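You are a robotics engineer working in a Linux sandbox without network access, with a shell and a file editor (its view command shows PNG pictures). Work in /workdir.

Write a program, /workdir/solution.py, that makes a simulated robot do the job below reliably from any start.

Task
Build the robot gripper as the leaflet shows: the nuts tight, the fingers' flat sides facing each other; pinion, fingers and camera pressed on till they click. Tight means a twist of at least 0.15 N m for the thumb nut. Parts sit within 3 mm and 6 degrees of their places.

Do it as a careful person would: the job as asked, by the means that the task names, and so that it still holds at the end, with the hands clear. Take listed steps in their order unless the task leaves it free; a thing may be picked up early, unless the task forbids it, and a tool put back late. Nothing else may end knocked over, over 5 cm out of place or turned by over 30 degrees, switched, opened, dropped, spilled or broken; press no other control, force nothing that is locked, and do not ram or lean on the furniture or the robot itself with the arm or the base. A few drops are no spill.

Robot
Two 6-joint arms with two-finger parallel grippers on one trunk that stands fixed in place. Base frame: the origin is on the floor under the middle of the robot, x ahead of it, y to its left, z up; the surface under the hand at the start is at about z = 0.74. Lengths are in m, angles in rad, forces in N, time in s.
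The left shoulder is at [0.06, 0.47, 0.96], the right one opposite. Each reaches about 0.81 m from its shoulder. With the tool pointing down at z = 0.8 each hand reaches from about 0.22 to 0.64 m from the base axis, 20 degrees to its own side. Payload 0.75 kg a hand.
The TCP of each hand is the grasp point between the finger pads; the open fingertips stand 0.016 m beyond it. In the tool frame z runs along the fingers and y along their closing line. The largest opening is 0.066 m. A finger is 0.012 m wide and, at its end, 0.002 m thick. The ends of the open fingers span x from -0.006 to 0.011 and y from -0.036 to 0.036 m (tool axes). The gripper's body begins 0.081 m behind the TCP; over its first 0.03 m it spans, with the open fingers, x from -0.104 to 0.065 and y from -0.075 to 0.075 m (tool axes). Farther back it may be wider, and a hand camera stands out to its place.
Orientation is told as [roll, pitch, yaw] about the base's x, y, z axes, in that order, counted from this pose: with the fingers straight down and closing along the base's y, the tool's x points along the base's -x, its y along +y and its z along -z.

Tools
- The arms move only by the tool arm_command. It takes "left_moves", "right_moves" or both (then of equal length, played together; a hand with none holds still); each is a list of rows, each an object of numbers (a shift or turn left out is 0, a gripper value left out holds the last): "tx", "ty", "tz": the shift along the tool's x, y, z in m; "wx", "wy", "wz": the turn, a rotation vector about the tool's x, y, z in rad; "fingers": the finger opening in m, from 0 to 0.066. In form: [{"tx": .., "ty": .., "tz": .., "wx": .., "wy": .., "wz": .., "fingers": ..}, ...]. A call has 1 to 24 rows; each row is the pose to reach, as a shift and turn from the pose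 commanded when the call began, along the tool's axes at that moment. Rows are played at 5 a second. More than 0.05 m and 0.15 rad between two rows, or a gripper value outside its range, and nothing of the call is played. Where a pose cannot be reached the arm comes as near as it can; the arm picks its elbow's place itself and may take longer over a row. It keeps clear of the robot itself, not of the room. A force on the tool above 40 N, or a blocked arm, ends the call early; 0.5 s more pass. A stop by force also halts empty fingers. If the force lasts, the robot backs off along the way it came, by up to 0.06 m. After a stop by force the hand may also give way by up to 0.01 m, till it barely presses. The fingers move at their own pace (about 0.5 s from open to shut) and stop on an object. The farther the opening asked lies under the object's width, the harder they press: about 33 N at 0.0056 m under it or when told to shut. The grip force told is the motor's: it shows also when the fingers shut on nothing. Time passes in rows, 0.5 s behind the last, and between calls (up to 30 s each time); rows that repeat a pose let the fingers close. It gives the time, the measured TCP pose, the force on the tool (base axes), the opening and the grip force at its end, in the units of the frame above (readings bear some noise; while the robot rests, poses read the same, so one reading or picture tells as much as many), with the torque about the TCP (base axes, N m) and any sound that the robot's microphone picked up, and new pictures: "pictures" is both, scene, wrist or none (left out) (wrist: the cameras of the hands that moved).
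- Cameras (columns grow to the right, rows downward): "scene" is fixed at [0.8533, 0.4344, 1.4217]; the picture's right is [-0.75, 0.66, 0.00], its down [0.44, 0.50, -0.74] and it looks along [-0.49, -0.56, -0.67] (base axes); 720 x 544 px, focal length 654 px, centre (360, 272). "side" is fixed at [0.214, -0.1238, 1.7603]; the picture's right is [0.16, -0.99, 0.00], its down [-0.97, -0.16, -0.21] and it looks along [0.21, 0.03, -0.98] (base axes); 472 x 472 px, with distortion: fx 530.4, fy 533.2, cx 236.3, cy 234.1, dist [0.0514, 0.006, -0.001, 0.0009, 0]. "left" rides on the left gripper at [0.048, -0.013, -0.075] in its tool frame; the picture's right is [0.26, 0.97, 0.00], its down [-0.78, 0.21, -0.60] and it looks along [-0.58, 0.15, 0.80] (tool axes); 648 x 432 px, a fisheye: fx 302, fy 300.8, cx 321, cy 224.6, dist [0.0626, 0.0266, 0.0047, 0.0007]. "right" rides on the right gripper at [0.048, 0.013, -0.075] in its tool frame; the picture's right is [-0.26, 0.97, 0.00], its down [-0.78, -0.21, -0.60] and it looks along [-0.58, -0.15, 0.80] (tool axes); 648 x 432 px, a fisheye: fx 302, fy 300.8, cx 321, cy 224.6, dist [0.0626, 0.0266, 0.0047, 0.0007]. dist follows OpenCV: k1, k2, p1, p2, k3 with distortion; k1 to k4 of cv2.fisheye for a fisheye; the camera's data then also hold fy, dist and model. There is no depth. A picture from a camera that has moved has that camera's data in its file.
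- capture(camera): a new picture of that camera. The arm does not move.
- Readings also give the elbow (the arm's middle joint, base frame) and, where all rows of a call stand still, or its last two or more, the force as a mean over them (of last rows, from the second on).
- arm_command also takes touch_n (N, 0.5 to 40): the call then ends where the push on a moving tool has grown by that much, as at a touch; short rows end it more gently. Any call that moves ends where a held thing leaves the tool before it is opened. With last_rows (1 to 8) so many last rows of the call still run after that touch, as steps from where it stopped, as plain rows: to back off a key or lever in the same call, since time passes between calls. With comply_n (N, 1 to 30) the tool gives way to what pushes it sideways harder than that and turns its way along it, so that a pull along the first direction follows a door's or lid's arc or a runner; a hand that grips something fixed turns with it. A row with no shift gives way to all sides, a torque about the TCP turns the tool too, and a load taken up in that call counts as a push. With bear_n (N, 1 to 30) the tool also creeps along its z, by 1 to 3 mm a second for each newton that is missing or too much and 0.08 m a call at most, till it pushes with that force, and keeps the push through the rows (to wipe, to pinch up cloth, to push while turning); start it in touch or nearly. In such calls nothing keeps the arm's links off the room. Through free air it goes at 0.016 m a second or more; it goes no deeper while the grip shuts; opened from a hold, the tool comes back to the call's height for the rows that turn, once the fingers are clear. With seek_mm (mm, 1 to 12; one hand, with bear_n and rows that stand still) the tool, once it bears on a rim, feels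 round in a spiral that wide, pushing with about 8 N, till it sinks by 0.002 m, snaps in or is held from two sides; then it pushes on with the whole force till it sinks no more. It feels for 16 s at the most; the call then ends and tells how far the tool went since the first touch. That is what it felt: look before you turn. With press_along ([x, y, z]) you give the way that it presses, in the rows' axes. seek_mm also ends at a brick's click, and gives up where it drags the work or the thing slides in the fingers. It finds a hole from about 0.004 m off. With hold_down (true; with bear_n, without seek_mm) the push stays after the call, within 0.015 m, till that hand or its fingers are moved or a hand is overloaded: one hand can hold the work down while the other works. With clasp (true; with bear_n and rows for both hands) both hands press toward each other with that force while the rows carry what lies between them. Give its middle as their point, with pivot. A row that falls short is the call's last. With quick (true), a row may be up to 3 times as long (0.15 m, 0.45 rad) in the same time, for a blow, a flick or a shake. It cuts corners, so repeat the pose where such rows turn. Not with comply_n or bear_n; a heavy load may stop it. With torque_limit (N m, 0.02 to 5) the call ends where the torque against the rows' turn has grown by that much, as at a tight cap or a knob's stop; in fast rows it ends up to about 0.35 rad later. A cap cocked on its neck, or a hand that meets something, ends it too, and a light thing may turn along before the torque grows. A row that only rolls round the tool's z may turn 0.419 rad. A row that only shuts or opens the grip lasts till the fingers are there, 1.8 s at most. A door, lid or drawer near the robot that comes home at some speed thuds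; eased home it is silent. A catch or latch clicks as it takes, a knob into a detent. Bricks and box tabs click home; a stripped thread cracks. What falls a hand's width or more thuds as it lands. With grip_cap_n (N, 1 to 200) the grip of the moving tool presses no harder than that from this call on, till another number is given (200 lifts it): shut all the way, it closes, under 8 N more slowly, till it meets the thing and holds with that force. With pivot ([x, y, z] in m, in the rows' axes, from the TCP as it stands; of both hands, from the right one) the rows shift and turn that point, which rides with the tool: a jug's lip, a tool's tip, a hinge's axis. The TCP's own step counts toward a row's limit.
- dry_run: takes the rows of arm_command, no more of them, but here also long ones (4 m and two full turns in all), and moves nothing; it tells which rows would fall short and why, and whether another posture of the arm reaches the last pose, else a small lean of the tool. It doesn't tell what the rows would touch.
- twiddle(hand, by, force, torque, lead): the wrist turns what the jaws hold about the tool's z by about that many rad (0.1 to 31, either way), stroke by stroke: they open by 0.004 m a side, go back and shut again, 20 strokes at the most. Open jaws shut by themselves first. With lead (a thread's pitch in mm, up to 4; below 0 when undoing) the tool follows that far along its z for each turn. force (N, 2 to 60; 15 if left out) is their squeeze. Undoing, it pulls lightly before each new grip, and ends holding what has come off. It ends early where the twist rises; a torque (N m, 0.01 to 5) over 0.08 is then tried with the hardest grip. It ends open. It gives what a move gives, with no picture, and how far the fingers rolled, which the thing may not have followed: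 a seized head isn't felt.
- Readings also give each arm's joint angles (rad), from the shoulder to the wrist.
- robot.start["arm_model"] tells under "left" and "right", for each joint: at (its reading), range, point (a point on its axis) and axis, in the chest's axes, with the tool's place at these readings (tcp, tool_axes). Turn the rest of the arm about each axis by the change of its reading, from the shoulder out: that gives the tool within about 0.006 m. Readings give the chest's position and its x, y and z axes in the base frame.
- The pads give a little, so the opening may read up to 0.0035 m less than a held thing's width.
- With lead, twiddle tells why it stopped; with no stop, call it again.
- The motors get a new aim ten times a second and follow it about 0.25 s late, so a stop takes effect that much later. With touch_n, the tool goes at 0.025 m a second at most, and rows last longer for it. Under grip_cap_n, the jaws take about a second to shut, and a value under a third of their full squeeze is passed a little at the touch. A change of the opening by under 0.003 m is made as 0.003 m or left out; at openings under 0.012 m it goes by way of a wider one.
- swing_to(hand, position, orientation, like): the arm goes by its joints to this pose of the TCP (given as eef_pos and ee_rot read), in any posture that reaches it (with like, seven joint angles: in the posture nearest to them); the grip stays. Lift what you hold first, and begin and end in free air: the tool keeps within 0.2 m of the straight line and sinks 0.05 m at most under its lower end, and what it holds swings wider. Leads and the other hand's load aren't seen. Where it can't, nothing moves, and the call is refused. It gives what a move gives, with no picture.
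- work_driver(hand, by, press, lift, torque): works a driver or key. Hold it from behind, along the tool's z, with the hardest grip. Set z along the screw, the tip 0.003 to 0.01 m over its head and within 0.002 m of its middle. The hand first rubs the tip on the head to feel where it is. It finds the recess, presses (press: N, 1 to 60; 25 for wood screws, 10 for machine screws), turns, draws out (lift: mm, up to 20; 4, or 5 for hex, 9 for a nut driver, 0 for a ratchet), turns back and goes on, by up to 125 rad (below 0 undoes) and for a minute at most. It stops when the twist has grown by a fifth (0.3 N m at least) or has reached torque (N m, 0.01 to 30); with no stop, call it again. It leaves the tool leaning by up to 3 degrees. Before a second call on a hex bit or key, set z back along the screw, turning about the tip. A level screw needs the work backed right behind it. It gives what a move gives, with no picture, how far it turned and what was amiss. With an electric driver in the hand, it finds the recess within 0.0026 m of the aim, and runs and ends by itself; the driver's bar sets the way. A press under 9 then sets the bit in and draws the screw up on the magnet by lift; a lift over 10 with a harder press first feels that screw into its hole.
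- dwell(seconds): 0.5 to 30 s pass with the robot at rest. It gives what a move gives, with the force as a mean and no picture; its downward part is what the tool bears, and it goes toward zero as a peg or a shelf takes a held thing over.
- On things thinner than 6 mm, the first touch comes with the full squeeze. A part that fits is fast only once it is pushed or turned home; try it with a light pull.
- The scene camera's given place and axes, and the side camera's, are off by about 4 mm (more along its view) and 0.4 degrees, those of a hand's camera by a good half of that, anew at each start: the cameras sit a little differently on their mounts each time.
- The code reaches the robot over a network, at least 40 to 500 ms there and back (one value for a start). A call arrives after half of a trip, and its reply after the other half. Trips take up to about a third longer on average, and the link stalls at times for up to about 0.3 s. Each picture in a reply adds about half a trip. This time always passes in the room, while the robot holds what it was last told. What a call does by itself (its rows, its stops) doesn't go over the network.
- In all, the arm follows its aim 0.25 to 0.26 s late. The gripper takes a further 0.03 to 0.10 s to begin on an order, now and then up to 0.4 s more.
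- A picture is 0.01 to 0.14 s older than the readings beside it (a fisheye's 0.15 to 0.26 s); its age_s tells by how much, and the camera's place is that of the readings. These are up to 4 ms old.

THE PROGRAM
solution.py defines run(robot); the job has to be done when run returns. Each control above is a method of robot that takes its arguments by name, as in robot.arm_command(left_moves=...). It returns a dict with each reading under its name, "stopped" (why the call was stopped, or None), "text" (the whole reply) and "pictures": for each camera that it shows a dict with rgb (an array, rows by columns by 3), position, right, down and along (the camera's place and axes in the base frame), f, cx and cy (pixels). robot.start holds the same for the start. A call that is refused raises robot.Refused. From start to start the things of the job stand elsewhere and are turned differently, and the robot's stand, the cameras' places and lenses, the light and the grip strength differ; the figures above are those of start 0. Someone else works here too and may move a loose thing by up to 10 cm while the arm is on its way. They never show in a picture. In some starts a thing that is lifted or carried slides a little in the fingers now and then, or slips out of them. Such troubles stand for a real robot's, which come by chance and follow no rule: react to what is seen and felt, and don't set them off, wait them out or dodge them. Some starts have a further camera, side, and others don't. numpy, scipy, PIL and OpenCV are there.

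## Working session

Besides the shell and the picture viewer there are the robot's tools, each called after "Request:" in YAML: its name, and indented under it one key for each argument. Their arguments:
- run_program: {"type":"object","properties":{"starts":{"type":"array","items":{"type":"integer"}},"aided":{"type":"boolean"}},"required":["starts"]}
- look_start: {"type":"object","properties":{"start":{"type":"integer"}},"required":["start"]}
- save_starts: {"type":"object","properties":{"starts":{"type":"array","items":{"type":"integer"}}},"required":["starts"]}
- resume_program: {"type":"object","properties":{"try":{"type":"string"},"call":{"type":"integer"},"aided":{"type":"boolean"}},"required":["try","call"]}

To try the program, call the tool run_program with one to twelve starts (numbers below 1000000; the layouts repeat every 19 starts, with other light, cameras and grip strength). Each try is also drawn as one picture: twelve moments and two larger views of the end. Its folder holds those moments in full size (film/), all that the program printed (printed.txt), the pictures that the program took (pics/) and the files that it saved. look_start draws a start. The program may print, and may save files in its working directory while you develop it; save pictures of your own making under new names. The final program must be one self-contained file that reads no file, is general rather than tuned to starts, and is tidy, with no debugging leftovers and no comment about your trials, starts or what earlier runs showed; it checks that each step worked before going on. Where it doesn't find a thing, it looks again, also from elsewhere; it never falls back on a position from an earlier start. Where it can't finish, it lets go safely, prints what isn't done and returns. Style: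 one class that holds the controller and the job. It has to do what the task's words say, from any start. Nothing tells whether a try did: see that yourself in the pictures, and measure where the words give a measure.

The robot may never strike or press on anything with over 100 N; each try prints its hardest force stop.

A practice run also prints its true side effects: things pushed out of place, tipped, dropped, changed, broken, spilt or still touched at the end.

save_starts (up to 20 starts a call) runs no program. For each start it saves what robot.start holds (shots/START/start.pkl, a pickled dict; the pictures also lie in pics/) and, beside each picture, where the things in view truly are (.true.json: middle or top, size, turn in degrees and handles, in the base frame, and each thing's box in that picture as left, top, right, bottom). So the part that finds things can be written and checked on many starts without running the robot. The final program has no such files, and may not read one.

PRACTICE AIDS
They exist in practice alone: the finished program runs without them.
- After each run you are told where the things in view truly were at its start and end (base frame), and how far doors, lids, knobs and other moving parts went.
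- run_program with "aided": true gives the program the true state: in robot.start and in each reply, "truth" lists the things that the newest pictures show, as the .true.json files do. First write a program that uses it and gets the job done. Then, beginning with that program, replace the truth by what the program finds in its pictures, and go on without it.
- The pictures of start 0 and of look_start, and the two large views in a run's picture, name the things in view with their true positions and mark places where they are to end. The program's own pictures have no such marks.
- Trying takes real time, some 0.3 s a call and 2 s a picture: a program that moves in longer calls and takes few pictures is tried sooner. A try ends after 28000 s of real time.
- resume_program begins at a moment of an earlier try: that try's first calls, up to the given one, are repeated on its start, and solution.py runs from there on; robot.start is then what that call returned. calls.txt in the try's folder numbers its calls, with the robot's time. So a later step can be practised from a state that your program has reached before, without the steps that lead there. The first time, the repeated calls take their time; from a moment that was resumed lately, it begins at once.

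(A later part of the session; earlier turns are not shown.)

```bash
cd /workdir; cat src/f_find.py src/g_plan.py
```

```text
from e_core import *


class Finder(Core):

    # ------------------------------------------------------------ finding the loose parts

    def known_things(self, without=None):
        return self.obstacles(without) + [(self.fixtures[2], self.base)]

    def blots(self, view, colour, masks):
        """Blots of a colour that are not on these things: a point behind each one's middle, its radius and its area."""
        mask = likeness(view.image[::2, ::2] * view.gain, colour) > 0.2
        cells = np.argwhere(mask)
        eye, ways = view.camera[:3, 3], rays(view.lens, cells[:, ::-1] * 2.0) @ view.camera[:3, :3].T
        lengths = (self.base[2, 3] - eye[2]) / np.minimum(ways[:, 2], -0.05)
        ground = eye + ways * lengths[:, None]
        local = move(inverse(self.base), ground)[:, :2]
        keep = (lengths < 0.45) & ((local > WORK_LOW) & (local < WORK_HIGH + (0.01, 0))).all(1)
        keep &= in_picture(view, move(inverse(view.camera), ground))[1]
        for shape, M in [(shape, view.camera @ N) for shape, N, _ in view.covers] + masks:
            back = inverse(M)
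            keep[keep] = ~blocked(shape, move(back, eye), move(back, ground[keep]), -1.5 * MM)
        mask[tuple(cells[~keep].T)] = False
        count, labels = cv2.connectedComponents(cv2.morphologyEx(mask.astype(np.uint8), cv2.MORPH_OPEN, np.ones((2, 2))))
        found = []
        for label in range(1, count):
            own = labels[tuple(cells.T)] == label
            if own.any():
                way, length = unit(ways[own].max(0) + ways[own].min(0)), lengths[own].mean()
                found.append(Rec(view=view, point=eye + way * length, area=own.sum() * (2 * length / view.lens.f[0]) ** 2,
                                 radius=np.linalg.norm(ways[own] - way, axis=1).max() * length, cost=length / -way[2]))
        return found

    def ground_under(self, kind, points):
        """Under each of some points, the height of what a loose part could rest on."""
        floor, eye = self.floor_under(points), points.mean(0) + 5 * UP
        if kind.name == 'keeper':
            floor = floor + RAIL_TOP * (np.abs(move(inverse(self.base), points) - self.fixtures[0].middle)[:, :2] < 0.044).all(1)
        fixed = [(shape, self.base) for shape in (self.base_red, *self.fixtures[:2])]
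        fixed += [(part.kind.shape, part.pose) for part in self.parts if part.step]
        share = entries(fixed, eye, np.c_[points[:, :2], floor] - eye).min(0)
        return eye[2] + (floor - eye[2]) * np.minimum(share, 1)

    def on_ray(self, kind, turns, eye, point):
        """For each of some rotations, the pose of a part that rests on the ground with its middle on a ray."""
        shape, way, poses = kind.shape, (point - eye) / (point - eye)[2], []
        levels = self.base[2, 3] + np.arange(0.1, -0.012, -0.002)
        ground = self.ground_under(kind, eye + way * (levels - eye[2])[:, None])
        for R in turns:
            height = (R @ shape.middle)[2] - (shape.corners @ R[2]).min()
            floor = ground[np.argmax(np.r_[(levels - height)[:-1] <= ground[:-1], True])]
            poses.append(laid(shape, R, (eye + way * (floor + height - eye[2]))[:2], floor))
        return poses

    def lies_level(self, kind, M):
        """Whether nothing under a part is higher than the ground round its centre, so that it cannot be leaning."""
        around = np.array([X, -X, Y, -Y]) * 0.004
        rim = self.ground_under(kind, (move(M, kind.shape.points[::4])[:, None] + around).reshape(-1, 3))
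        return self.ground_under(kind, move(M, kind.centre) + 1.5 * around).min() > rim.max() - 2 * MM

    def masks_for(self, kind, M, others):
        """Of some things, those to be left out of a part's picture; if it lies high up, only those of its colour."""
        low = move(M, kind.shape.corners)[:, 2].min() < self.base[2, 3] + 0.004
        return [(shape, N) for shape, N in others if low or kind.colour in shape.colours]

    def rate(self, view, kind, found, others):
        """How surely a fit shows the part: by the blot that it fills and by the edges that it explains."""
        seen = contrast(view, view.camera, kind.shape, found.pose, kind.colour, self.masks_for(kind, found.pose, others))
        edges = 0.4 + (found.support - 0.4) * found.count / kind.edge_count
        upright = (kind.alike[:, :3, 2] @ found.pose[2, :3]).max() > 0.95
        return (0.3 * seen.inside - 0.3 * seen.outside + 0.6 * edges) * min(1, 0.3 + seen.seen) + 0.03 * upright

    def identify(self, view, kind, point, slack, ups, others, most=6):
        """The poses, best first, in which a part may lie near a point with one of these directions up."""
        shape, eye, size = kind.shape, view.camera[:3, 3], 40 if kind.shape.radius < 0.03 else 56
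        poses = self.on_ray(kind, postures(kind, ups, 12 * int(1.5 + shape.radius / 0.018)), eye, point)
        half = 1.25 * shape.radius
        patch = make_patch(view, view.camera, move(poses[0], shape.middle), half + slack, int(size * (1 + slack / half)),
                           self.masks_for(kind, poses[0], others))
        matches, tried = match_outlines(patch, kind.colour, shape, poses, size), []
        upright = [match for match in matches if match[1][2, 2] > 0.95]
        reverse = [match for match in upright if match[1][:2, 0] @ upright[0][1][:2, 0] < -0.5]
        for _, M, way in upright[:1] + reverse[:1] + matches:
            rivals = [other for other, _ in tried if np.abs(other[2, :3] - M[2, :3]).max() < 0.01]
            if len(tried) < most and len(rivals) < 2 and all(unlike(kind, M, other) > 0.5 for other, _ in tried):
                tried.append((M, way))
        found = []
        for M, way in tried:
            M, = self.on_ray(kind, [M[:3, :3]], eye, move(M, shape.middle) + way)
            level = ups is kind.rests and self.lies_level(kind, M)
            found.append(self.refit(view, kind, M, LEVEL_SPREAD if level else LEANING_SPREAD, others))
        return sorted(found, key=lambda item: -item.score)

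    def refit(self, view, kind, M, spread, others):
        wide = 3.0 + 0.002 * view.lens.f[0] / np.linalg.norm(M[:3, 3] - view.camera[:3, 3])
        found = fit([(kind.shape, np.eye(4))], M, [(view, view.camera)], spread, (wide, 4, 3, 3, 2, 1.5, 1, 1), kind.colour, others)
        return Rec(kind=kind, pose=found.pose, score=self.rate(view, kind, found, others), support=found.support,
                   eye=view.camera[:3, 3], step=None, failures=0, shunned=[], handy=False)

    def take_stock(self, views):
        """Add the loose parts that these views show and that are not known yet: first beside known things, then on them."""
        for on_things, kind in itertools.product((False, True), sorted(self.kit.values(), key=lambda kind: -kind.shape.radius)):
            if not self.lacking(kind):
                continue
            sides = np.sort(kind.shape.high - kind.shape.low)
            usual, doubtful = 0.8 * sides[2] * np.mean(sides[:2]), []
            masks = [(shape, M) for shape, M in self.known_things() if not on_things or kind.colour in shape.colours]
            blots = [blot for view in views for blot in self.blots(view, kind.colour, masks) if 0.2 < blot.area / usual < 4]
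            for blot in sorted(blots, key=lambda blot: blot.cost + 0.2 * abs(np.log(blot.area / usual)))[:8 + 4 * kind.count]:
                known = self.known_things()
                explained = any(blocked(shape, move(inverse(M), blot.view.camera[:3, 3]), move(inverse(M), blot.point[None]))[0]
                                for shape, M in known if shape is kind.shape)
                if self.lacking(kind) and not explained:
                    slack = max(0.008, blot.radius - 0.5 * kind.shape.radius)
                    part = self.identify(blot.view, kind, blot.point, slack, kind.rests, known, 4)[0]
                    self.note('blot', blot, part)
                    if part.score > 0.82:
                        self.admit(part)
                    elif part.score > (0.3 if on_things else 0.5):
                        doubtful.append(part)
            for part in sorted(doubtful, key=lambda part: self.doubt(part) - part.score):
                if on_things or not self.doubt(part):
                    self.admit(part)

    def doubt(self, part):
        """How often a close look found no such part at this place."""
        middle = move(part.pose, part.kind.shape.middle)
        return sum(kind is part.kind and np.linalg.norm(middle - point) < 0.02 for kind, point in self.decoys)

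    def lacking(self, kind):
        return kind.count - sum(part.kind is kind for part in self.parts)

    def admit(self, part):
        """Take a part on the list, unless all of its kind are there or something else fills its place."""
        shape = part.kind.shape
        before_leaflet = move(inverse(self.base) @ part.pose, shape.middle)[0] < LEAFLET_FOOT - 0.002
        if self.lacking(part.kind) and before_leaflet and all(
                distance_between(shape, part.pose, other, M) > -4 * MM
                and np.linalg.norm(move(part.pose, shape.middle) - move(M, other.middle)) > 0.012
                for other, M in self.obstacles() if other is not self.fixtures[0]):
            self.parts.append(part)

    def survey_poses(self, low, high):
        """Few tool poses, each with its arm, from which the hand cameras see all of a rectangle on the table."""
        xs, ys = (np.linspace(a + 0.02, b - 0.02, int((b - a) / 0.025)) for a, b in zip(low, high))
        cells = move(self.base, np.stack([*np.meshgrid(xs, ys), np.zeros((len(ys), len(xs)))], -1).reshape(-1, 3))
        round_ = np.array([(0.025, 0, 0), (-0.025, 0, 0), (0, 0.025, 0), (0, -0.025, 0), (0, 0, 0.03)])
        options = []
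        for arm in self.arms:
            for target in cells[self.rng.permutation(len(cells))[:40]]:
                for cost, tool in self.viewpoints(arm, target, 0.26, (-0.3, 0, 1), (-0.35, 0, 0.35))[:24:4]:
                    if cost < 1 and tool[1, 3] * arm.side > -0.12 and self.clearance(arm, tool, WIDEST, []) > 0.019:
                        seen = Rec(image=np.empty((*arm.picture_size, 0)), lens=arm.lens)
                        points = move(inverse(tool @ arm.mount), cells[:, None] + round_)
                        free = in_picture(seen, points)[1].all(1)
                        ways = cells - (tool @ arm.mount)[:3, 3]
                        free &= (np.linalg.norm(ways, axis=1) < 0.36) & (unit(ways)[:, 2] < -0.65)
                        for N in jaw_poses(WIDEST):
                            back = inverse(N) @ arm.mount
                            free[free] = ~blocked(JAW, back[:3, 3], move(back, points[free].reshape(-1, 3))).reshape(-1, 5).any(1)
                        options.append((free, cost, arm, tool))
        unseen, chosen = np.ones(len(cells), bool), []
        while options and len(chosen) < 12:
            free, _, arm, tool = max(options, key=lambda o: (o[0] & unseen).sum() * (1 - 0.3 * o[1]))
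            if (free & unseen).sum() < 3:
                break
            unseen &= ~free
            chosen.append((arm, tool))
        return sorted(chosen, key=lambda item: (item[0].parked, item[0].side, -abs(item[1][1, 3])))

    def survey(self):
        """Look over the whole work area and find the loose parts anew."""
        views = [self.look_from(arm, tool, fingers=WIDEST) for arm, tool in self.survey_poses(WORK_LOW, WORK_HIGH)]
        self.parts = [part for part in self.parts if part.step]
        self.note('survey', views)
        self.take_stock(views)

    def close_view(self, part, earlier):
        """Look at a part from near by, if possible from another side than in some earlier views."""
        shape, choices = part.kind.shape, []
        target = move(part.pose, shape.middle)
        for arm, distance in itertools.product(self.arms, (0.15, 0.18, 0.22)):
            for cost, M in self.viewpoints(arm, target, distance + 0.6 * shape.radius, (-0.42, 0, 1), (0, 0.25, 0.5))[:40]:
                way = unit(target - (M @ arm.mount)[:3, 3])
                novelty = min([np.linalg.norm(way - unit(target - view.camera[:3, 3])) for view in earlier], default=0)
                choices.append((cost + 5 * distance + 0.3 * arm.parked + 2 * (way[2] + 0.8) ** 2 - 2 * min(novelty, 0.8), arm, M))
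        for _, arm, M in sorted(choices, key=lambda choice: choice[0]):
            eye = (M @ arm.mount)[:3, 3]
            if self.is_roomy(arm, M) and not any(blocked(other, move(inverse(N), eye), move(inverse(N), target[None]), -0.005)[0]
                                                 for other, N in self.obstacles(part) if other is not self.fixtures[0]):
                return self.look_from(arm, M, fingers=WIDEST)
        raise Trouble(f'there is no view of the {part.kind.name}')

    def inspect(self, part):
        """Make sure of a loose part's pose by close views; tells whether the part is there."""
        kind, views, guesses, others = part.kind, [], [], self.obstacles(part)
        for _ in range(3):
            view, point = self.close_view(part, views), move(part.pose, kind.shape.middle)
            found = self.identify(view, kind, point, 0.01 + 0.3 * kind.shape.radius, kind.rests, others)
            if 0.3 < found[0].score < 0.85:
                point = move(found[0].pose, kind.shape.middle)
                found += self.identify(view, kind, point, 0.3 * kind.shape.radius, kind.leans, others)
                found.append(self.refit(view, kind, part.pose, LEANING_SPREAD, others))
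                found.sort(key=lambda guess: -guess.score)
            if found[0].score < 0.4 and not views:
                return False
            spread = (0.004, 0.004, 0.004, 0.06, 0.06, 0.06)
            guesses = [seen + [self.refit(view, kind, seen[0].pose, spread, others)] for seen in guesses[:3]]
            guesses += [[guess] + [self.refit(old, kind, guess.pose, spread, others) for old in views] for guess in found[:3]]
            views.append(view)
            guesses.sort(key=lambda seen: -sum(guess.score for guess in seen))
            scores = [np.mean([guess.score for guess in seen]) for seen in guesses]
            part.pose, part.score = self.merged(guesses[0]), scores[0]
            rival = max([score for score, seen in zip(scores, guesses) if unlike(kind, seen[0].pose, part.pose) > 0.5], default=0)
            self.note('inspect', view, part, rival)
            plain = part.pose[2, 2] > 0.95 and self.lies_level(kind, part.pose)
            if (plain or len(views) > 1) and part.score > 0.7 and part.score > rival + 0.04:
                break
        if part.score > 0.55 and kind.name == 'pad':
            self.find_open_end(part, views)
        return part.score > 0.55

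    def find_open_end(self, pad, views):
        """Turn a pad's pose end for end if its hole, a dark patch in one end face, is at the other end."""
        shape, evidence = pad.kind.shape, 0
        inner, rim = (np.stack([*np.meshgrid(np.linspace(-x, x, 7), ys), np.zeros((2, 7))], -1) * MM
                      for x, ys in ((4, (-0.8, 0.8)), (7, (-4.2, 4.2))))
        for k in range(6):
            if k >= len(views):
                if abs(evidence) > 0.4:
                    break
                views.append(self.close_view(pad, views))
            view = views[k]
            M = inverse(view.camera) @ self.refit(view, pad.kind, pad.pose, np.repeat([0.003, 0.05], 3), self.obstacles(pad)).pose
            facing = unit(inverse(M)[:3, 3] - shape.middle)[2]
            end = UP * (shape.high if facing > 0 else shape.low)
            a, b = (sample(view.image, project(view.lens, move(M, points + end))).mean() + 4 for points in (inner, rim))
            evidence += np.clip(np.log(a / b) / 0.09 + 1, -1.5, 1) * np.sign(facing) * max(0, abs(facing) - 0.15)
        self.note('open end', pad, evidence, len(views))
        if evidence < 0:
            pad.pose = pad.pose @ pad.kind.looks_alike[-1]

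    def merged(self, seen):
        """One pose from several sightings, each of them sure across its line of sight and less so along it."""
        kind, best = seen[0].kind, max(seen, key=lambda guess: guess.score)
        R, total, pull = best.pose[:3, :3], np.zeros((3, 3)), np.zeros(3)
        for guess in seen:
            middle = move(guess.pose, kind.shape.middle)
            way = unit(middle - guess.eye)
            weight = (np.eye(3) - 0.92 * np.outer(way, way)) * np.exp(10 * (guess.score - best.score))
            total, pull = total + weight, pull + weight @ middle
        ups = np.array([N[:3, :3] @ up for up in kind.rests for N in kind.alike])
        up = R @ ups[np.argmax(ups @ R[2])]
        if up[2] > 0.998 and not kind.round:
            R = turn_onto(up, UP) @ R
        M = pose(R, np.linalg.solve(total, pull) - R @ kind.shape.middle)
        gap = move(M, kind.shape.corners)[:, 2].min() - self.ground_under(kind, move(M, [kind.centre]))[0]
        way = unit(move(M, kind.shape.middle) - best.eye)
        return shift(-way * gap / way[2]) @ M if abs(gap) < 0.004 and self.lies_level(kind, M) else M
from f_find import *


class Planner(Finder):

    # ------------------------------------------------------------ choosing grips

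    def fits(self, kind, M, grip, width, things, gap):
        """Whether the hand has room to hold a part at M by a grip and to come and go, opened by a gap each side."""
        tool, opening = M @ grip, min(WIDEST, width + 2 * gap)
        return all(self.clearance(None, tool @ shift((0, 0, -back)), opening, things, False, kind.dip) > least
                   for back, least in ((0, 0.25 * gap), (0.02, 1.5 * MM)))

    def grip_costs(self, kind, M, floor, rise=0.02, final=False):
        """For each arm, the cost of each grip on a part at M that has to rise by some height or, if final, to be fitted."""
        grips = grips_of(kind)
        tools = M @ grips.poses
        rows = tools[:, 2]
        jaws = rows[:, :3] @ (JAW.corners * (1, 0, 1)).T - np.abs(rows[:, 1:2]) * (JAW.corners[:, 1] + grips.widths[:, None] / 2 + 0.004)
        lowest = rows[:, 3] + np.minimum(jaws.min(1) - MM, (rows[:, :3] @ PALM.corners.T).min(1) - 0.006)
        chosen = (lowest > floor - kind.dip) & (grips.costs < (1 if final else np.inf))
        tilt, skew = np.arccos(np.clip(-rows[chosen, 2], -1, 1)), rows[chosen, 1]
        costs = np.full((2, len(tools)), np.inf, np.float32)
        for cost, arm in zip(costs, self.arms):
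            low, high = (strain(arm, backward(arm.shoulder, shift(UP * height) @ tools[chosen])) for height in (0, rise))
            cost[chosen] = np.maximum(low, high) + 0.8 * tilt ** 2 + 6 * np.maximum(0, tilt - 0.7) ** 2 + 3 * skew ** 2
            if final:
                cost[chosen] += 3 * low + kind.upright * tilt ** 2 + 15 * np.maximum(0, tilt - 0.5) ** 2 + 20 * skew ** 2
        return costs

    def free_spots(self, part):
        """Roomy places on the mat where a part can be put down: for either arm and for both."""
        xs, ys = np.arange(MAT_LOW[0] + 0.02, MAT_HIGH[0] - 0.02, 0.01), np.arange(MAT_LOW[1] + 0.02, MAT_HIGH[1] - 0.01, 0.01)
        local = np.stack([*np.meshgrid(xs, ys), np.zeros((len(ys), len(xs)))], -1).reshape(-1, 3)
        spots, room = move(self.base, local), 0.02 + np.minimum(local[:, :2] - MAT_LOW, MAT_HIGH - local[:, :2]).min(1)
        for shape, M in self.known_things(part):
            points = move(M, shape.points[::5])
            apart = np.linalg.norm(spots[:, None, :2] - points[:, :2], axis=-1)
            room = np.minimum(room, (apart + 0.02 * (shape is self.fixtures[2]) - 0.02 * (shape is self.base_shape)).min(1))
        room = np.minimum(room - part.kind.shape.radius, 0.045)
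        far = np.array([np.linalg.norm((spots - arm.shoulder)[:, :2], axis=1) for arm in self.arms])
        chosen = []
        for awkward in (*np.abs(far - 0.42), np.maximum(0, far.max(0) - 0.5), np.maximum(0, far.max(0) - 0.5)):
            merit = room - 0.1 * awkward - sum(np.linalg.norm(spots - spot, axis=1) < 0.06 for spot in chosen)
            chosen.append(spots[np.argmax(merit)])
        return chosen

    def first_grips(self, part, things, slants):
        """For each arm and grip on a loose part, the least cost and the slant for it: a turn of the hand about the upright."""
        kind, grips, costs = part.kind, grips_of(part.kind), []
        points = (part.pose @ grips.poses @ np.r_[PADS, 1])[:, :3]
        for slant in slants:
            poses, extra = np.tile(pose(rot_z(slant)), (len(points), 1, 1)), SLANT_WIDTH * abs(slant)
            poses[:, :3, 3] = points - points @ rot_z(slant).T
            poses, near = poses @ part.pose, things + [(kind.hull, part.pose)] * bool(slant)
            costs.append(self.grip_costs(kind, poses, self.base[2, 3] - MAT_THICKNESS) + 3 * abs(slant))
            for g in np.flatnonzero(np.isfinite(costs[-1].min(0))):
                if not self.fits(kind, poses[g], grips.poses[g], grips.widths[g] + extra, near, 0.004):
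                    costs[-1][:, g] = np.inf
        least = np.min(costs, axis=0)
        for arm, g in part.shunned:
            least[int(arm is self.arms[1])] += 0.7 * np.exp(-(np.abs(grips.poses - grips.poses[g]).max((1, 2)) / 0.3) ** 2)
        return least, np.take(slants, np.argmin(costs, axis=0))

    def plan(self, part, step, at_once=True):
        """The next move of a part toward a step's place: arm, grip, and where to put it, if need be on the mat first.

        Where no grip is in reach the hand comes at a slant, and the part turns as the fingers close."""
        kind, grips, things, verdicts = part.kind, grips_of(part.kind), self.obstacles(part), {}
        floor = self.base[2, 3]

        def roomy(M, g, gap):
            key = (np.round(M @ grips.poses[g], 4) + 0.0).tobytes()
            if key not in verdicts:
                verdicts[key] = self.fits(kind, M, grips.poses[g], grips.widths[g], things, gap)
            return verdicts[key]

        start, slants = self.first_grips(part, things, [0])
        if start.min() > 2.5:
            start, slants = self.first_grips(part, things, [0, 0.2, -0.2, 0.35, -0.35, 0.5, -0.5])
        places = list(shift(UP * kind.drop) @ self.base @ step.place @ kind.alike)
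        coming = [self.grip_costs(kind, M, floor, step.depth + 0.01, True) for M in places]
        for M, costs in zip(places, coming):
            costs[:, [g for g in np.flatnonzero(np.isfinite(costs.min(0))) if not roomy(M, g, 0.001)]] = np.inf
        going, goals, barred = list(coming), len(places), np.where((slants == 0) & at_once, 0, np.inf)
        if (start + barred + np.min(coming, axis=0) + grips.costs).min() > REGRIP:
            for spot, R in itertools.product(self.free_spots(part), postures(kind, kind.stands, 12)):
                places.append(laid(kind.shape, R, spot[:2], floor))
                coming.append(self.grip_costs(kind, tipped(kind, places[-1], grips.poses), floor))
                going.append(self.grip_costs(kind, places[-1], floor))
        coming, going, final = np.array(coming), np.array(going), np.arange(len(places)) < goals
        for _ in range(300):
            to_go = np.where(final, 0, np.inf).astype(np.float32)
            for _ in range(4):
                holding = (coming + to_go[:, None, None]).min(0) + grips.costs
                to_go = np.where(final, 0, (going + holding).min((1, 2)) + REGRIP).astype(np.float32)
            onward = coming + to_go[:, None, None]
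            onward[:goals] += barred
            total = start + onward.min(0) + grips.costs
            if not np.isfinite(total.min()):
                break
            k, g = np.unravel_index(np.argmin(total), total.shape)
            i = np.argmin(onward[:, k, g])
            place = places[i] if final[i] else tipped(kind, places[i], grips.poses[[g]])[0]
            checks = [] if final[i] else [(coming, place, g), (going, places[i], np.argmin((going[i] + holding).min(0)))]
            crowded = [(costs, h) for costs, M, h in checks if not roomy(M, h, 0.004)]
            if not crowded:
                self.note('plan', total.min())
                return Rec(arm=self.arms[k], index=g, grip=grips.poses[g], slant=slants[k, g], width=grips.widths[g],
                           place=place, rest=places[i], final=final[i])
            for costs, h in crowded:
                costs[i][:, (np.abs(grips.poses - grips.poses[h]) < (0.14, 0.14, 0.14, 0.003)).all((1, 2))] = np.inf
        return None

    def gets_hemmed_in(self, part, step):
        """Whether the parts to be fitted before a step would bar most of the good grips on a loose part."""
        kind, grips = part.kind, grips_of(part.kind)
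        coming = [(self.kit[other.name].shape, self.base @ other.place) for other in self.steps[:step.number] if not other.part]
        if not coming or np.linalg.norm((part.pose - self.base)[:3, 3]) > 0.25:
            return False
        costs = self.grip_costs(kind, part.pose, self.base[2, 3] - MAT_THICKNESS).min(0) + grips.costs
        good = []
        for g in np.argsort(costs)[:np.isfinite(costs).sum()]:
            if len(good) == 30 or good and costs[g] > costs[good[0]] + 0.7:
                break
            if self.fits(kind, part.pose, grips.poses[g], grips.widths[g], [(self.base_shape, self.base)], 0.004):
                good.append(g)
        return 4 * sum(self.clearance(None, part.pose @ grips.poses[g], min(WIDEST, grips.widths[g] + 0.016), coming, False, 0.02)
                       > 0.006 for g in good) <= len(good)
```

```bash
cd /workdir; cat src/h_hand.py src/k_job.py src/j_nut.py
```

```text
from g_plan import *


class Handler(Planner):

    # ------------------------------------------------------------ taking and putting down

    def come_down(self, arm, tool):
        """Move in along the fingers to a pose, and anew with a correction if the hand ends too far off."""
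        goal = tool
        for attempt in range(3):
            if attempt:
                self.glide(arm, goal @ shift((0, 0, -0.025)), rest=1)
            near = goal @ shift((0, 0, -0.007))
            self.follow(arm, self.straight(arm, arm.tool, near, 0.012) + self.straight(arm, near, goal, 0.0025))
            error = move(arm.tool, PADS) - move(tool, PADS)
            self.note('down', arm, tool)
            if not 2 * MM < np.linalg.norm(error) < 7 * MM:
                break
            goal = shift(-0.5 * error) @ goal
        return np.linalg.norm(error) < 4 * MM

    def grasp(self, part, plan):
        """Check the part from just above, close on it, lift it and see how it sits in the fingers."""
        arm, kind, things = self.use(plan.arm), part.kind, self.obstacles(part)
        grip = nudged(plan.grip, np.r_[0, 0, 0, part.pose[2, :3] * plan.slant], move(plan.grip, PADS))
        width = plan.width + SLANT_WIDTH * abs(plan.slant)
        gap = next((gap for gap in (0.012, 0.008) if self.fits(kind, part.pose, grip, width, things, gap)), 0.004)
        view = self.look_from(arm, part.pose @ grip @ shift((0, 0, -0.035)), fingers=min(WIDEST, width + 2 * gap))
        seen = self.refit(view, kind, part.pose, (0.003, 0.003, 0.001, 0.03, 0.03, 0.001 if kind.round else 0.08), things)
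        self.note('hover', view, seen, part)
        part.shunned.append((arm, plan.index))
        if seen.score < 0.45:
            raise Trouble(f'the {kind.name} is not where it was seen')
        part.pose = seen.pose
        if not self.come_down(arm, part.pose @ grip):
            raise Trouble(f'the hand met something beside the {kind.name}')
        self.work_fingers(arm, 0)
        self.note('shut', arm, part.pose @ grip, plan)
        if not plan.width - 0.0055 < arm.opening < width + 0.001:
            raise Trouble(f'the fingers did not close on the {kind.name} as they should')
        lay = inverse(arm.tool) @ part.pose
        point, spin = move(lay @ plan.grip, PADS), turn_vector(turn_onto((lay @ plan.grip)[:3, 1], Y))
        holds = [nudged(lay, np.r_[0, -point[1], 0, spin * share], point) for share in (1, 0.5, 0)]
        arm.load = Rec(kind=kind, part=part, hold=holds[0], grip=plan.grip, width=plan.width, support=0.65, job=None)
        self.parts = [other for other in self.parts if other is not part]
        self.glide(arm, self.raised(arm, arm.tool, 0.035), rest=1, pictures='wrist')
        self.check_hold(arm, self.hand_view(arm), holds[1:] if np.linalg.norm(spin) > 0.1 else [])

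    def check_hold(self, arm, view, guesses=()):
        """Measure how the part sits in the fingers; it may have slid or turned between them."""
        load, shape = arm.load, arm.load.kind.shape
        others = [(other, inverse(view.tool) @ M) for other, M in self.obstacles()]
        bodies, sights, spread = [(shape, np.eye(4))], [(view, arm.mount)], (0.002, 0.0003, 0.001, 0.01, 0.03, 0.01)
        fits = [fit(bodies, guess, sights, spread, (4, 3, 2, 1.5, 1, 1), None, others) for guess in [load.hold, *guesses]]
        if max(item.support for item in fits) < 0.8 * load.support:
            for x, z, a in itertools.product((0, -0.003, 0.003), (0, -0.004, 0.004), (0, -0.12, 0.12, -0.3, 0.3)):
                guess = nudged(load.hold, np.array([x, 0, z, 0, a, 0]), PADS)
                fits.append(fit(bodies, guess, sights, np.multiply(spread, 2), (7, 5, 3, 2, 1.5, 1, 1), None, others))
        found = max(fits, key=lambda item: item.support + 0.03 * (item is fits[0]) - 0.3 * angle_of(inverse(load.hold) @ item.pose)
                    + 0.4 * contrast(view, arm.mount, shape, item.pose, load.kind.colour).inside)
        self.note('hold', view, arm, found)
        load.hold, load.support = found.pose, found.support
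        if found.support < 0.25 or angle_of(load.hold @ load.grip) > 0.6:
            raise Trouble(f'the {load.kind.name} sits badly in the fingers')

    def put_down(self, arm, place):
        """Set the held part on the mat and leave it."""
        load = arm.load
        self.travel(arm, shift((0, 0, 0.015)) @ place @ inverse(load.hold), rest=1, pictures='wrist')
        if load.support > 0.25:
            self.check_hold(arm, self.hand_view(arm))
        self.glide(arm, shift((0, 0, -MM)) @ place @ inverse(load.hold), 0.003)
        self.let_go(arm, 0.004)

    def stow(self, arm):
        """Put the held part on a free spot of the mat, as nearly as it is held as it can rest."""
        load, kind, things, options = arm.load, arm.load.kind, self.obstacles(), []
        R = (arm.tool @ load.hold)[:3, :3]
        up = max((R @ N[:3, :3] @ up for up in kind.rests for N in kind.alike), key=lambda up: up[2])
        for spot, a, rise in itertools.product(self.free_spots(load.part), np.arange(24) * np.pi / 12, (0, 0.004, 0.012)):
            place = laid(kind.shape, rot_z(a) @ turn_onto(up, UP) @ R, spot[:2], self.base[2, 3] + rise)
            tool = place @ inverse(load.hold)
            options.append((min(strain(arm, backward(arm.shoulder, tool)), 99) + 300 * rise, place, tool))
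        options.sort(key=lambda option: option[0])
        load.support = 0
        self.put_down(arm, next((place for _, place, tool in options if self.clearance(
            arm, tool, min(WIDEST, arm.opening + 0.01), things, False) > 0), options[0][1]))

    def let_go(self, arm, gap):
        load, opening = arm.load, max(arm.opening, arm.load.width)
        load.part.pose, arm.load = arm.tool @ load.hold, None
        self.parts.append(load.part)
        self.work_fingers(arm, min(WIDEST, opening + 2 * gap))
        self.glide(arm, arm.tool @ shift((0, 0, -0.03)))

    def pick_part(self, step):
        """A loose part for a step, just seen from near by."""
        kind = self.kit[step.name]
        for surveys in range(4):
            loose = [part for part in self.parts if part.kind is kind and not part.step]
            if loose and (surveys or not self.lacking(kind) and any(part.failures < 3 for part in loose)):
                part = min(loose, key=lambda part: part.failures + np.linalg.norm((part.pose - self.base @ step.place)[:3, 3]))
                if self.inspect(part):
                    return part
                self.decoys.append((kind, move(part.pose, kind.shape.middle)))
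            self.survey()
        raise Trouble(f'no {kind.name} was found')

    def carry(self, part, plan):
        """Take a part up and, unless the plan is to fit it, put it down on its new spot."""
        self.note('move', part, plan)
        self.grasp(part, plan)
        if not plan.final:
            self.put_down(plan.arm, plan.place)
            part.pose, part.shunned = plan.rest, []

    def fetch(self, step):
        """Bring a part into a hand that can fit it; gives that arm and the part's goal in the base's axes."""
        part = self.pick_part(step)
        part.failures += 1
        for _ in range(6):
            plan = self.plan(part, step)
            if plan is None and not self.clear_round(part):
                part.failures += 2
                raise Trouble(f'no grip takes the {step.name} to its place')
            if plan:
                self.carry(part, plan)
                if plan.final:
                    return plan.arm, inverse(self.base) @ shift(-UP * part.kind.drop) @ plan.place
            if not self.inspect(part):
                break
        raise Trouble(f'the {step.name} could not be brought to hand')

    def last_step_for(self, part):
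        return [step for step in self.steps if step.name == part.kind.name][-1]

    def put_aside(self, part):
        """Move a loose part to a free spot of the mat; tells whether a hand could get at it."""
        part.failures += 1
        if not self.inspect(part):
            self.survey()
            raise Trouble(f'the {part.kind.name} is not where it was seen')
        plan = self.plan(part, self.last_step_for(part), False)
        if plan:
            self.carry(part, plan)
            part.handy, part.failures = True, 0
        return bool(plan)

    def clear_round(self, part):
        """Move the nearest loose neighbour of a part away; tells whether there was one."""
        gaps = [(distance_between(part.kind.shape, part.pose, other.kind.shape, other.pose, 0.05), k)
                for k, other in enumerate(self.parts) if other is not part and not other.step]
        return any(self.put_aside(other) for other in [self.parts[k] for gap, k in sorted(gaps) if gap < 0.05])

    def bring_forward(self):
        """Move loose parts from behind the base to the front while the hands can still get at them."""
        for part in [part for part in self.parts if not part.step and not part.handy and part.failures < 3]:
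            part.handy = not self.gets_hemmed_in(part, self.last_step_for(part)) or self.put_aside(part)
from j_nut import *


class Job(Nuts):

    # ------------------------------------------------------------ the job

    def recover(self):
        """Get the hands clear and empty after a step went wrong."""
        for arm in self.arms:
            job = arm.load and arm.load.job
            if job and (job.caught or self.has_clicked(job)):
                self.leave(arm, job)
            elif arm.load:
                arm.load.job = None
                self.glide(arm, self.raised(arm, arm.tool, 0.035))
                self.stow(arm)
            elif not arm.parked:
                self.work_fingers(arm, min(WIDEST, arm.opening + 0.012))
                self.glide(arm, self.raised(arm, arm.tool @ shift((0, 0, -0.025)), 0.01))

    def persist(self, action, *arguments):
        """Try something till it works, with the hands cleared after each failure."""
        for attempt in range(10):
            try:
                if attempt:
                    self.recover()
                action(*arguments)
                return True
            except (Trouble, self.robot.Refused, ValueError, IndexError, StopIteration, cv2.error) as trouble:
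                self.note('trouble', trouble)
                self.trouble = trouble
        return False

    def take_step(self, step):
        if not step.part:
            self.bring_forward()
            self.fit_part(step)
        if step.name == 'nut':
            self.tighten(step)
        for slider in (-1, 1):
            self.align_slider(slider)
        step.done = True

    def review(self):
        """Look once more at the parts that could still have come off or slid, and put them right."""
        for step in self.steps:
            if step.name in ('pad', 'finger') and step.done:
                self.confirm(step, [])
                self.align_slider(step.slider)

    def build(self):
        while not all(step.done for step in self.steps):
            step = next(step for step in self.steps if not step.done)
            if not self.persist(self.take_step, step):
                return False
            self.note('done', step)
            if all(step.done for step in self.steps) and not self.persist(self.review):
                return False
        return True

    def withdraw(self):
        for arm in self.arms:
            if not arm.parked or arm.load:
                self.park(arm)

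    def run(self):
        built = self.persist(self.calibrate) and self.persist(self.survey)
        self.note('ready')
        self.finish(built and self.build())

    def finish(self, built):
        if not built:
            left = ', '.join(step.name for step in self.steps if not step.done) or 'the last check'
            print(f'Not done: {left} ({self.trouble}).')
            self.persist(self.recover)
        self.persist(self.withdraw)
from i_fit import *


class Nuts(Fitter):

    # ------------------------------------------------------------ the thumb nuts

    def can_turn_at(self, arm, tool, things, opening):
        q = backward(arm.shoulder, tool)
        return np.isfinite(strain(arm, q)) and q[2] > 0.5 and self.clearance(arm, tool, opening, things, False) > MM

    def arc(self, arm, tool, centre, things, opening, most):
        """Tool poses on a clockwise turn about an upright axis, as far as the hand can go."""
        poses = []
        while len(poses) < most:
            following = nudged(tool, np.r_[0, 0, 0, -UP * STROKE_STEP * (len(poses) + 1)], centre)
            if not self.can_turn_at(arm, following, things, opening):
                break
            poses.append(following)
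        return poses

    def start_nut(self, arm, job):
        """Set a nut on its stud and turn it in a little; once the thread may have taken, it is not lifted again."""
        step, things = job.step, self.obstacles()
        centre = move(self.base @ step.place, UP * step.depth)

        def merit(place):
            tool = self.base @ shift(UP * step.depth) @ place @ inverse(arm.load.hold)
            if not self.can_turn_at(arm, tool, things, NUT_OPENING):
                return -np.inf
            high = backward(arm.shoulder, shift(UP * 0.015) @ tool)
            return STROKE_STEP * len(self.arc(arm, tool, centre, things, NUT_OPENING, 14)) - 3 * strain(arm, high)

        job.place = job.goal = max([job.place] + list(step.place @ job.kind.alike), key=merit)
        off = self.approach(arm, job)
        job.caught = off[2] < step.depth + 0.0015 and np.hypot(*off[:2]) < 2 * MM
        while job.landings < 16:
            if not job.caught:
                off = self.land(arm, job, (0, 0), step.depth + 0.007, step.depth - 0.005)
            job.caught = np.hypot(*off[:2]) < 2.2 * MM
            if job.caught:
                start = shift(-job.base[:3, :3] @ (off[:3] - UP * (step.depth - 0.003))) @ arm.tool
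                poses = [start] + self.arc(arm, start, (start @ arm.load.hold)[:3, 3], things, NUT_OPENING, 18)
                self.follow(arm, backward(arm.shoulder, np.array(poses)), rest=1, pictures='wrist')
                off = self.observe(arm, job)
                self.note('started', job, off, len(poses) - 1)
                job.caught = np.hypot(*off[:2]) < 2.2 * MM
                if job.caught:
                    step.turned = STROKE_STEP * (len(poses) - 1)
                    self.relax(arm)
                    return self.leave(arm, job)
                self.follow(arm, backward(arm.shoulder, np.array(poses[::-1])))
        raise Trouble('the nut does not take on its stud')

    def best_stroke(self, centre, things):
        """The arm, and its first tool pose, for the longest turn of a nut whose middle is at a point."""
        options = []
        for arm, tilt in itertools.product(self.arms, (0, 0.2, -0.2, 0.35, -0.35, 0.5, -0.5, 0.65, -0.65, 0.8, -0.8)):
            if any(merit > 4.5 * (1 - 0.5 * abs(tilt)) for merit, _, _ in options):
                continue
            turns = [rot_z(-a) @ DOWN @ rot_y(tilt) for a in np.arange(0, 2 * np.pi, STROKE_STEP)]
            tools = [pose(R, centre - R @ PADS) for R in turns]
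            free = [self.can_turn_at(arm, tool, things, NUT_OPENING) for tool in tools]
            for i, tool in enumerate(tools):
                if free[i] and not free[i - 1]:
                    length = STROKE_STEP * ((free[i:] + free[:i]).index(False) - 1)
                    options.append((min(length, 4.5) * (1 - 0.5 * abs(tilt)) - 0.1 * arm.parked, arm, tool))
        if not options or max(merit for merit, _, _ in options) < 0.3:
            raise Trouble('no hand can turn the nut')
        return max(options, key=lambda option: option[0])[1:]

    def twist_felt(self, arm):
        """The clockwise twist that the hand puts on what it holds, by how far its last joint trails the command."""
        return STIFFNESS[5] * (self.lag(arm)[5] - FRICTION[5]) / -arm.tool[2, 2]

    def tighten(self, step):
        """Turn a nut that has taken on its stud down, stroke by stroke, till it holds a firm twist."""
        nut, things = step.part, self.obstacles(step.part)
        arm, first = self.best_stroke(move(self.base @ step.place, UP * (NUT_GRIP + 0.003)), things)
        first = inverse(self.base @ step.place @ shift(UP * (NUT_GRIP + 0.003))) @ first
        view = self.look_from(arm, self.base @ step.place @ shift(UP * 0.03) @ first @ shift((0, 0, -0.015)), fingers=NUT_OPENING)
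        base, poses, most = self.sight_assembly(view, self.base), [], step.turned + 12 * 2 * np.pi
        if not self.sight_part(view, base, nut)[0]:
            self.confirm(step, [])
            self.travel(self.use(arm), view.tool, fingers=NUT_OPENING)
        base = shift(move(base, step.place[:3, 3]) - move(self.base, step.place[:3, 3])) @ self.base
        while step.turned < most:
            seat = base @ shift(nut.place[:3, 3] + UP * NUT_GRIP)
            if poses:
                back = [M for M in poses[::-1] if angle_of(M @ inverse(poses[0])) > STROKE_STEP / 2]
                self.follow(arm, backward(arm.shoulder, np.array(back + [seat @ first] * 2)))
            elif not self.come_down(arm, seat @ first):
                raise Trouble('the hand met something beside the nut')
            self.work_fingers(arm, 0)
            if not 0.016 < arm.opening < 0.0235:
                raise Trouble('the fingers did not close on the nut as they should')
            poses = [seat @ first] + self.arc(arm, seat @ first, seat[:3, 3], things, NUT_OPENING, 40)
            done, tight = self.stroke(arm, poses)
            step.turned += STROKE_STEP * done
            self.set_place(nut, UP * max(0, NUT_RUN - 0.9 * PITCH * step.turned / (2 * np.pi)))
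            self.note('stroke', step, arm, done, len(poses), tight)
            self.relax(arm)
            self.work_fingers(arm, NUT_OPENING)
            if tight:
                self.glide(arm, arm.tool @ shift((0, 0, -0.035)), rest=1, pictures='wrist')
                return self.check_nut(step, self.hand_view(arm))
            poses = poses[:done + 1]
        raise Trouble('the nut does not get tight')

    def check_nut(self, step, view):
        """A nut that takes a firm twist is tight only if it has come down on the keeper."""
        known = step.part.place[2, 3] - step.part.goal[2, 3]
        self.set_place(step.part, np.zeros(3))
        if not self.check_part(step.part, [view]) and (known > 2 * MM or step.doubts < 2):
            step.doubts += 1
            self.set_place(step.part, UP * max(known, 2 * MM))
            raise Trouble('the nut has not come down')

    def stroke(self, arm, poses):
        """Turn a gripped nut through some tool poses; gives how many steps it went, and whether it is tight."""
        path, done = backward(arm.shoulder, shift(-UP * 0.003) @ np.array(poses)), 0
        while done < len(path) - 1:
            stopped = self.send(arm, self.aims_along(arm, path[done + 1:], rest=1), torque_limit=0.16)
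            done = max(done + 1, int(np.argmin(np.abs(path - arm.q).max(1))))
            self.note('turned', arm, stopped, self.twist_felt(arm))
            if stopped or self.twist_felt(arm) > 0.12:
                q, way = arm.q, (path[done] - path[done - 1]) / STROKE_STEP
                q[:5] = (path[done] + way * (q - path[done])[5] / way[5])[:5]
                for k in range(1, 9):
                    self.follow(arm, [q + way * 0.025 * i for i in (2 * k - 1, 2 * k)], rest=1)
                    self.note('creep', arm, k, self.twist_felt(arm))
                    if self.twist_felt(arm) > TIGHT:
                        return done, True
                done = min(len(path) - 1, done + 3)
        return done, False
```

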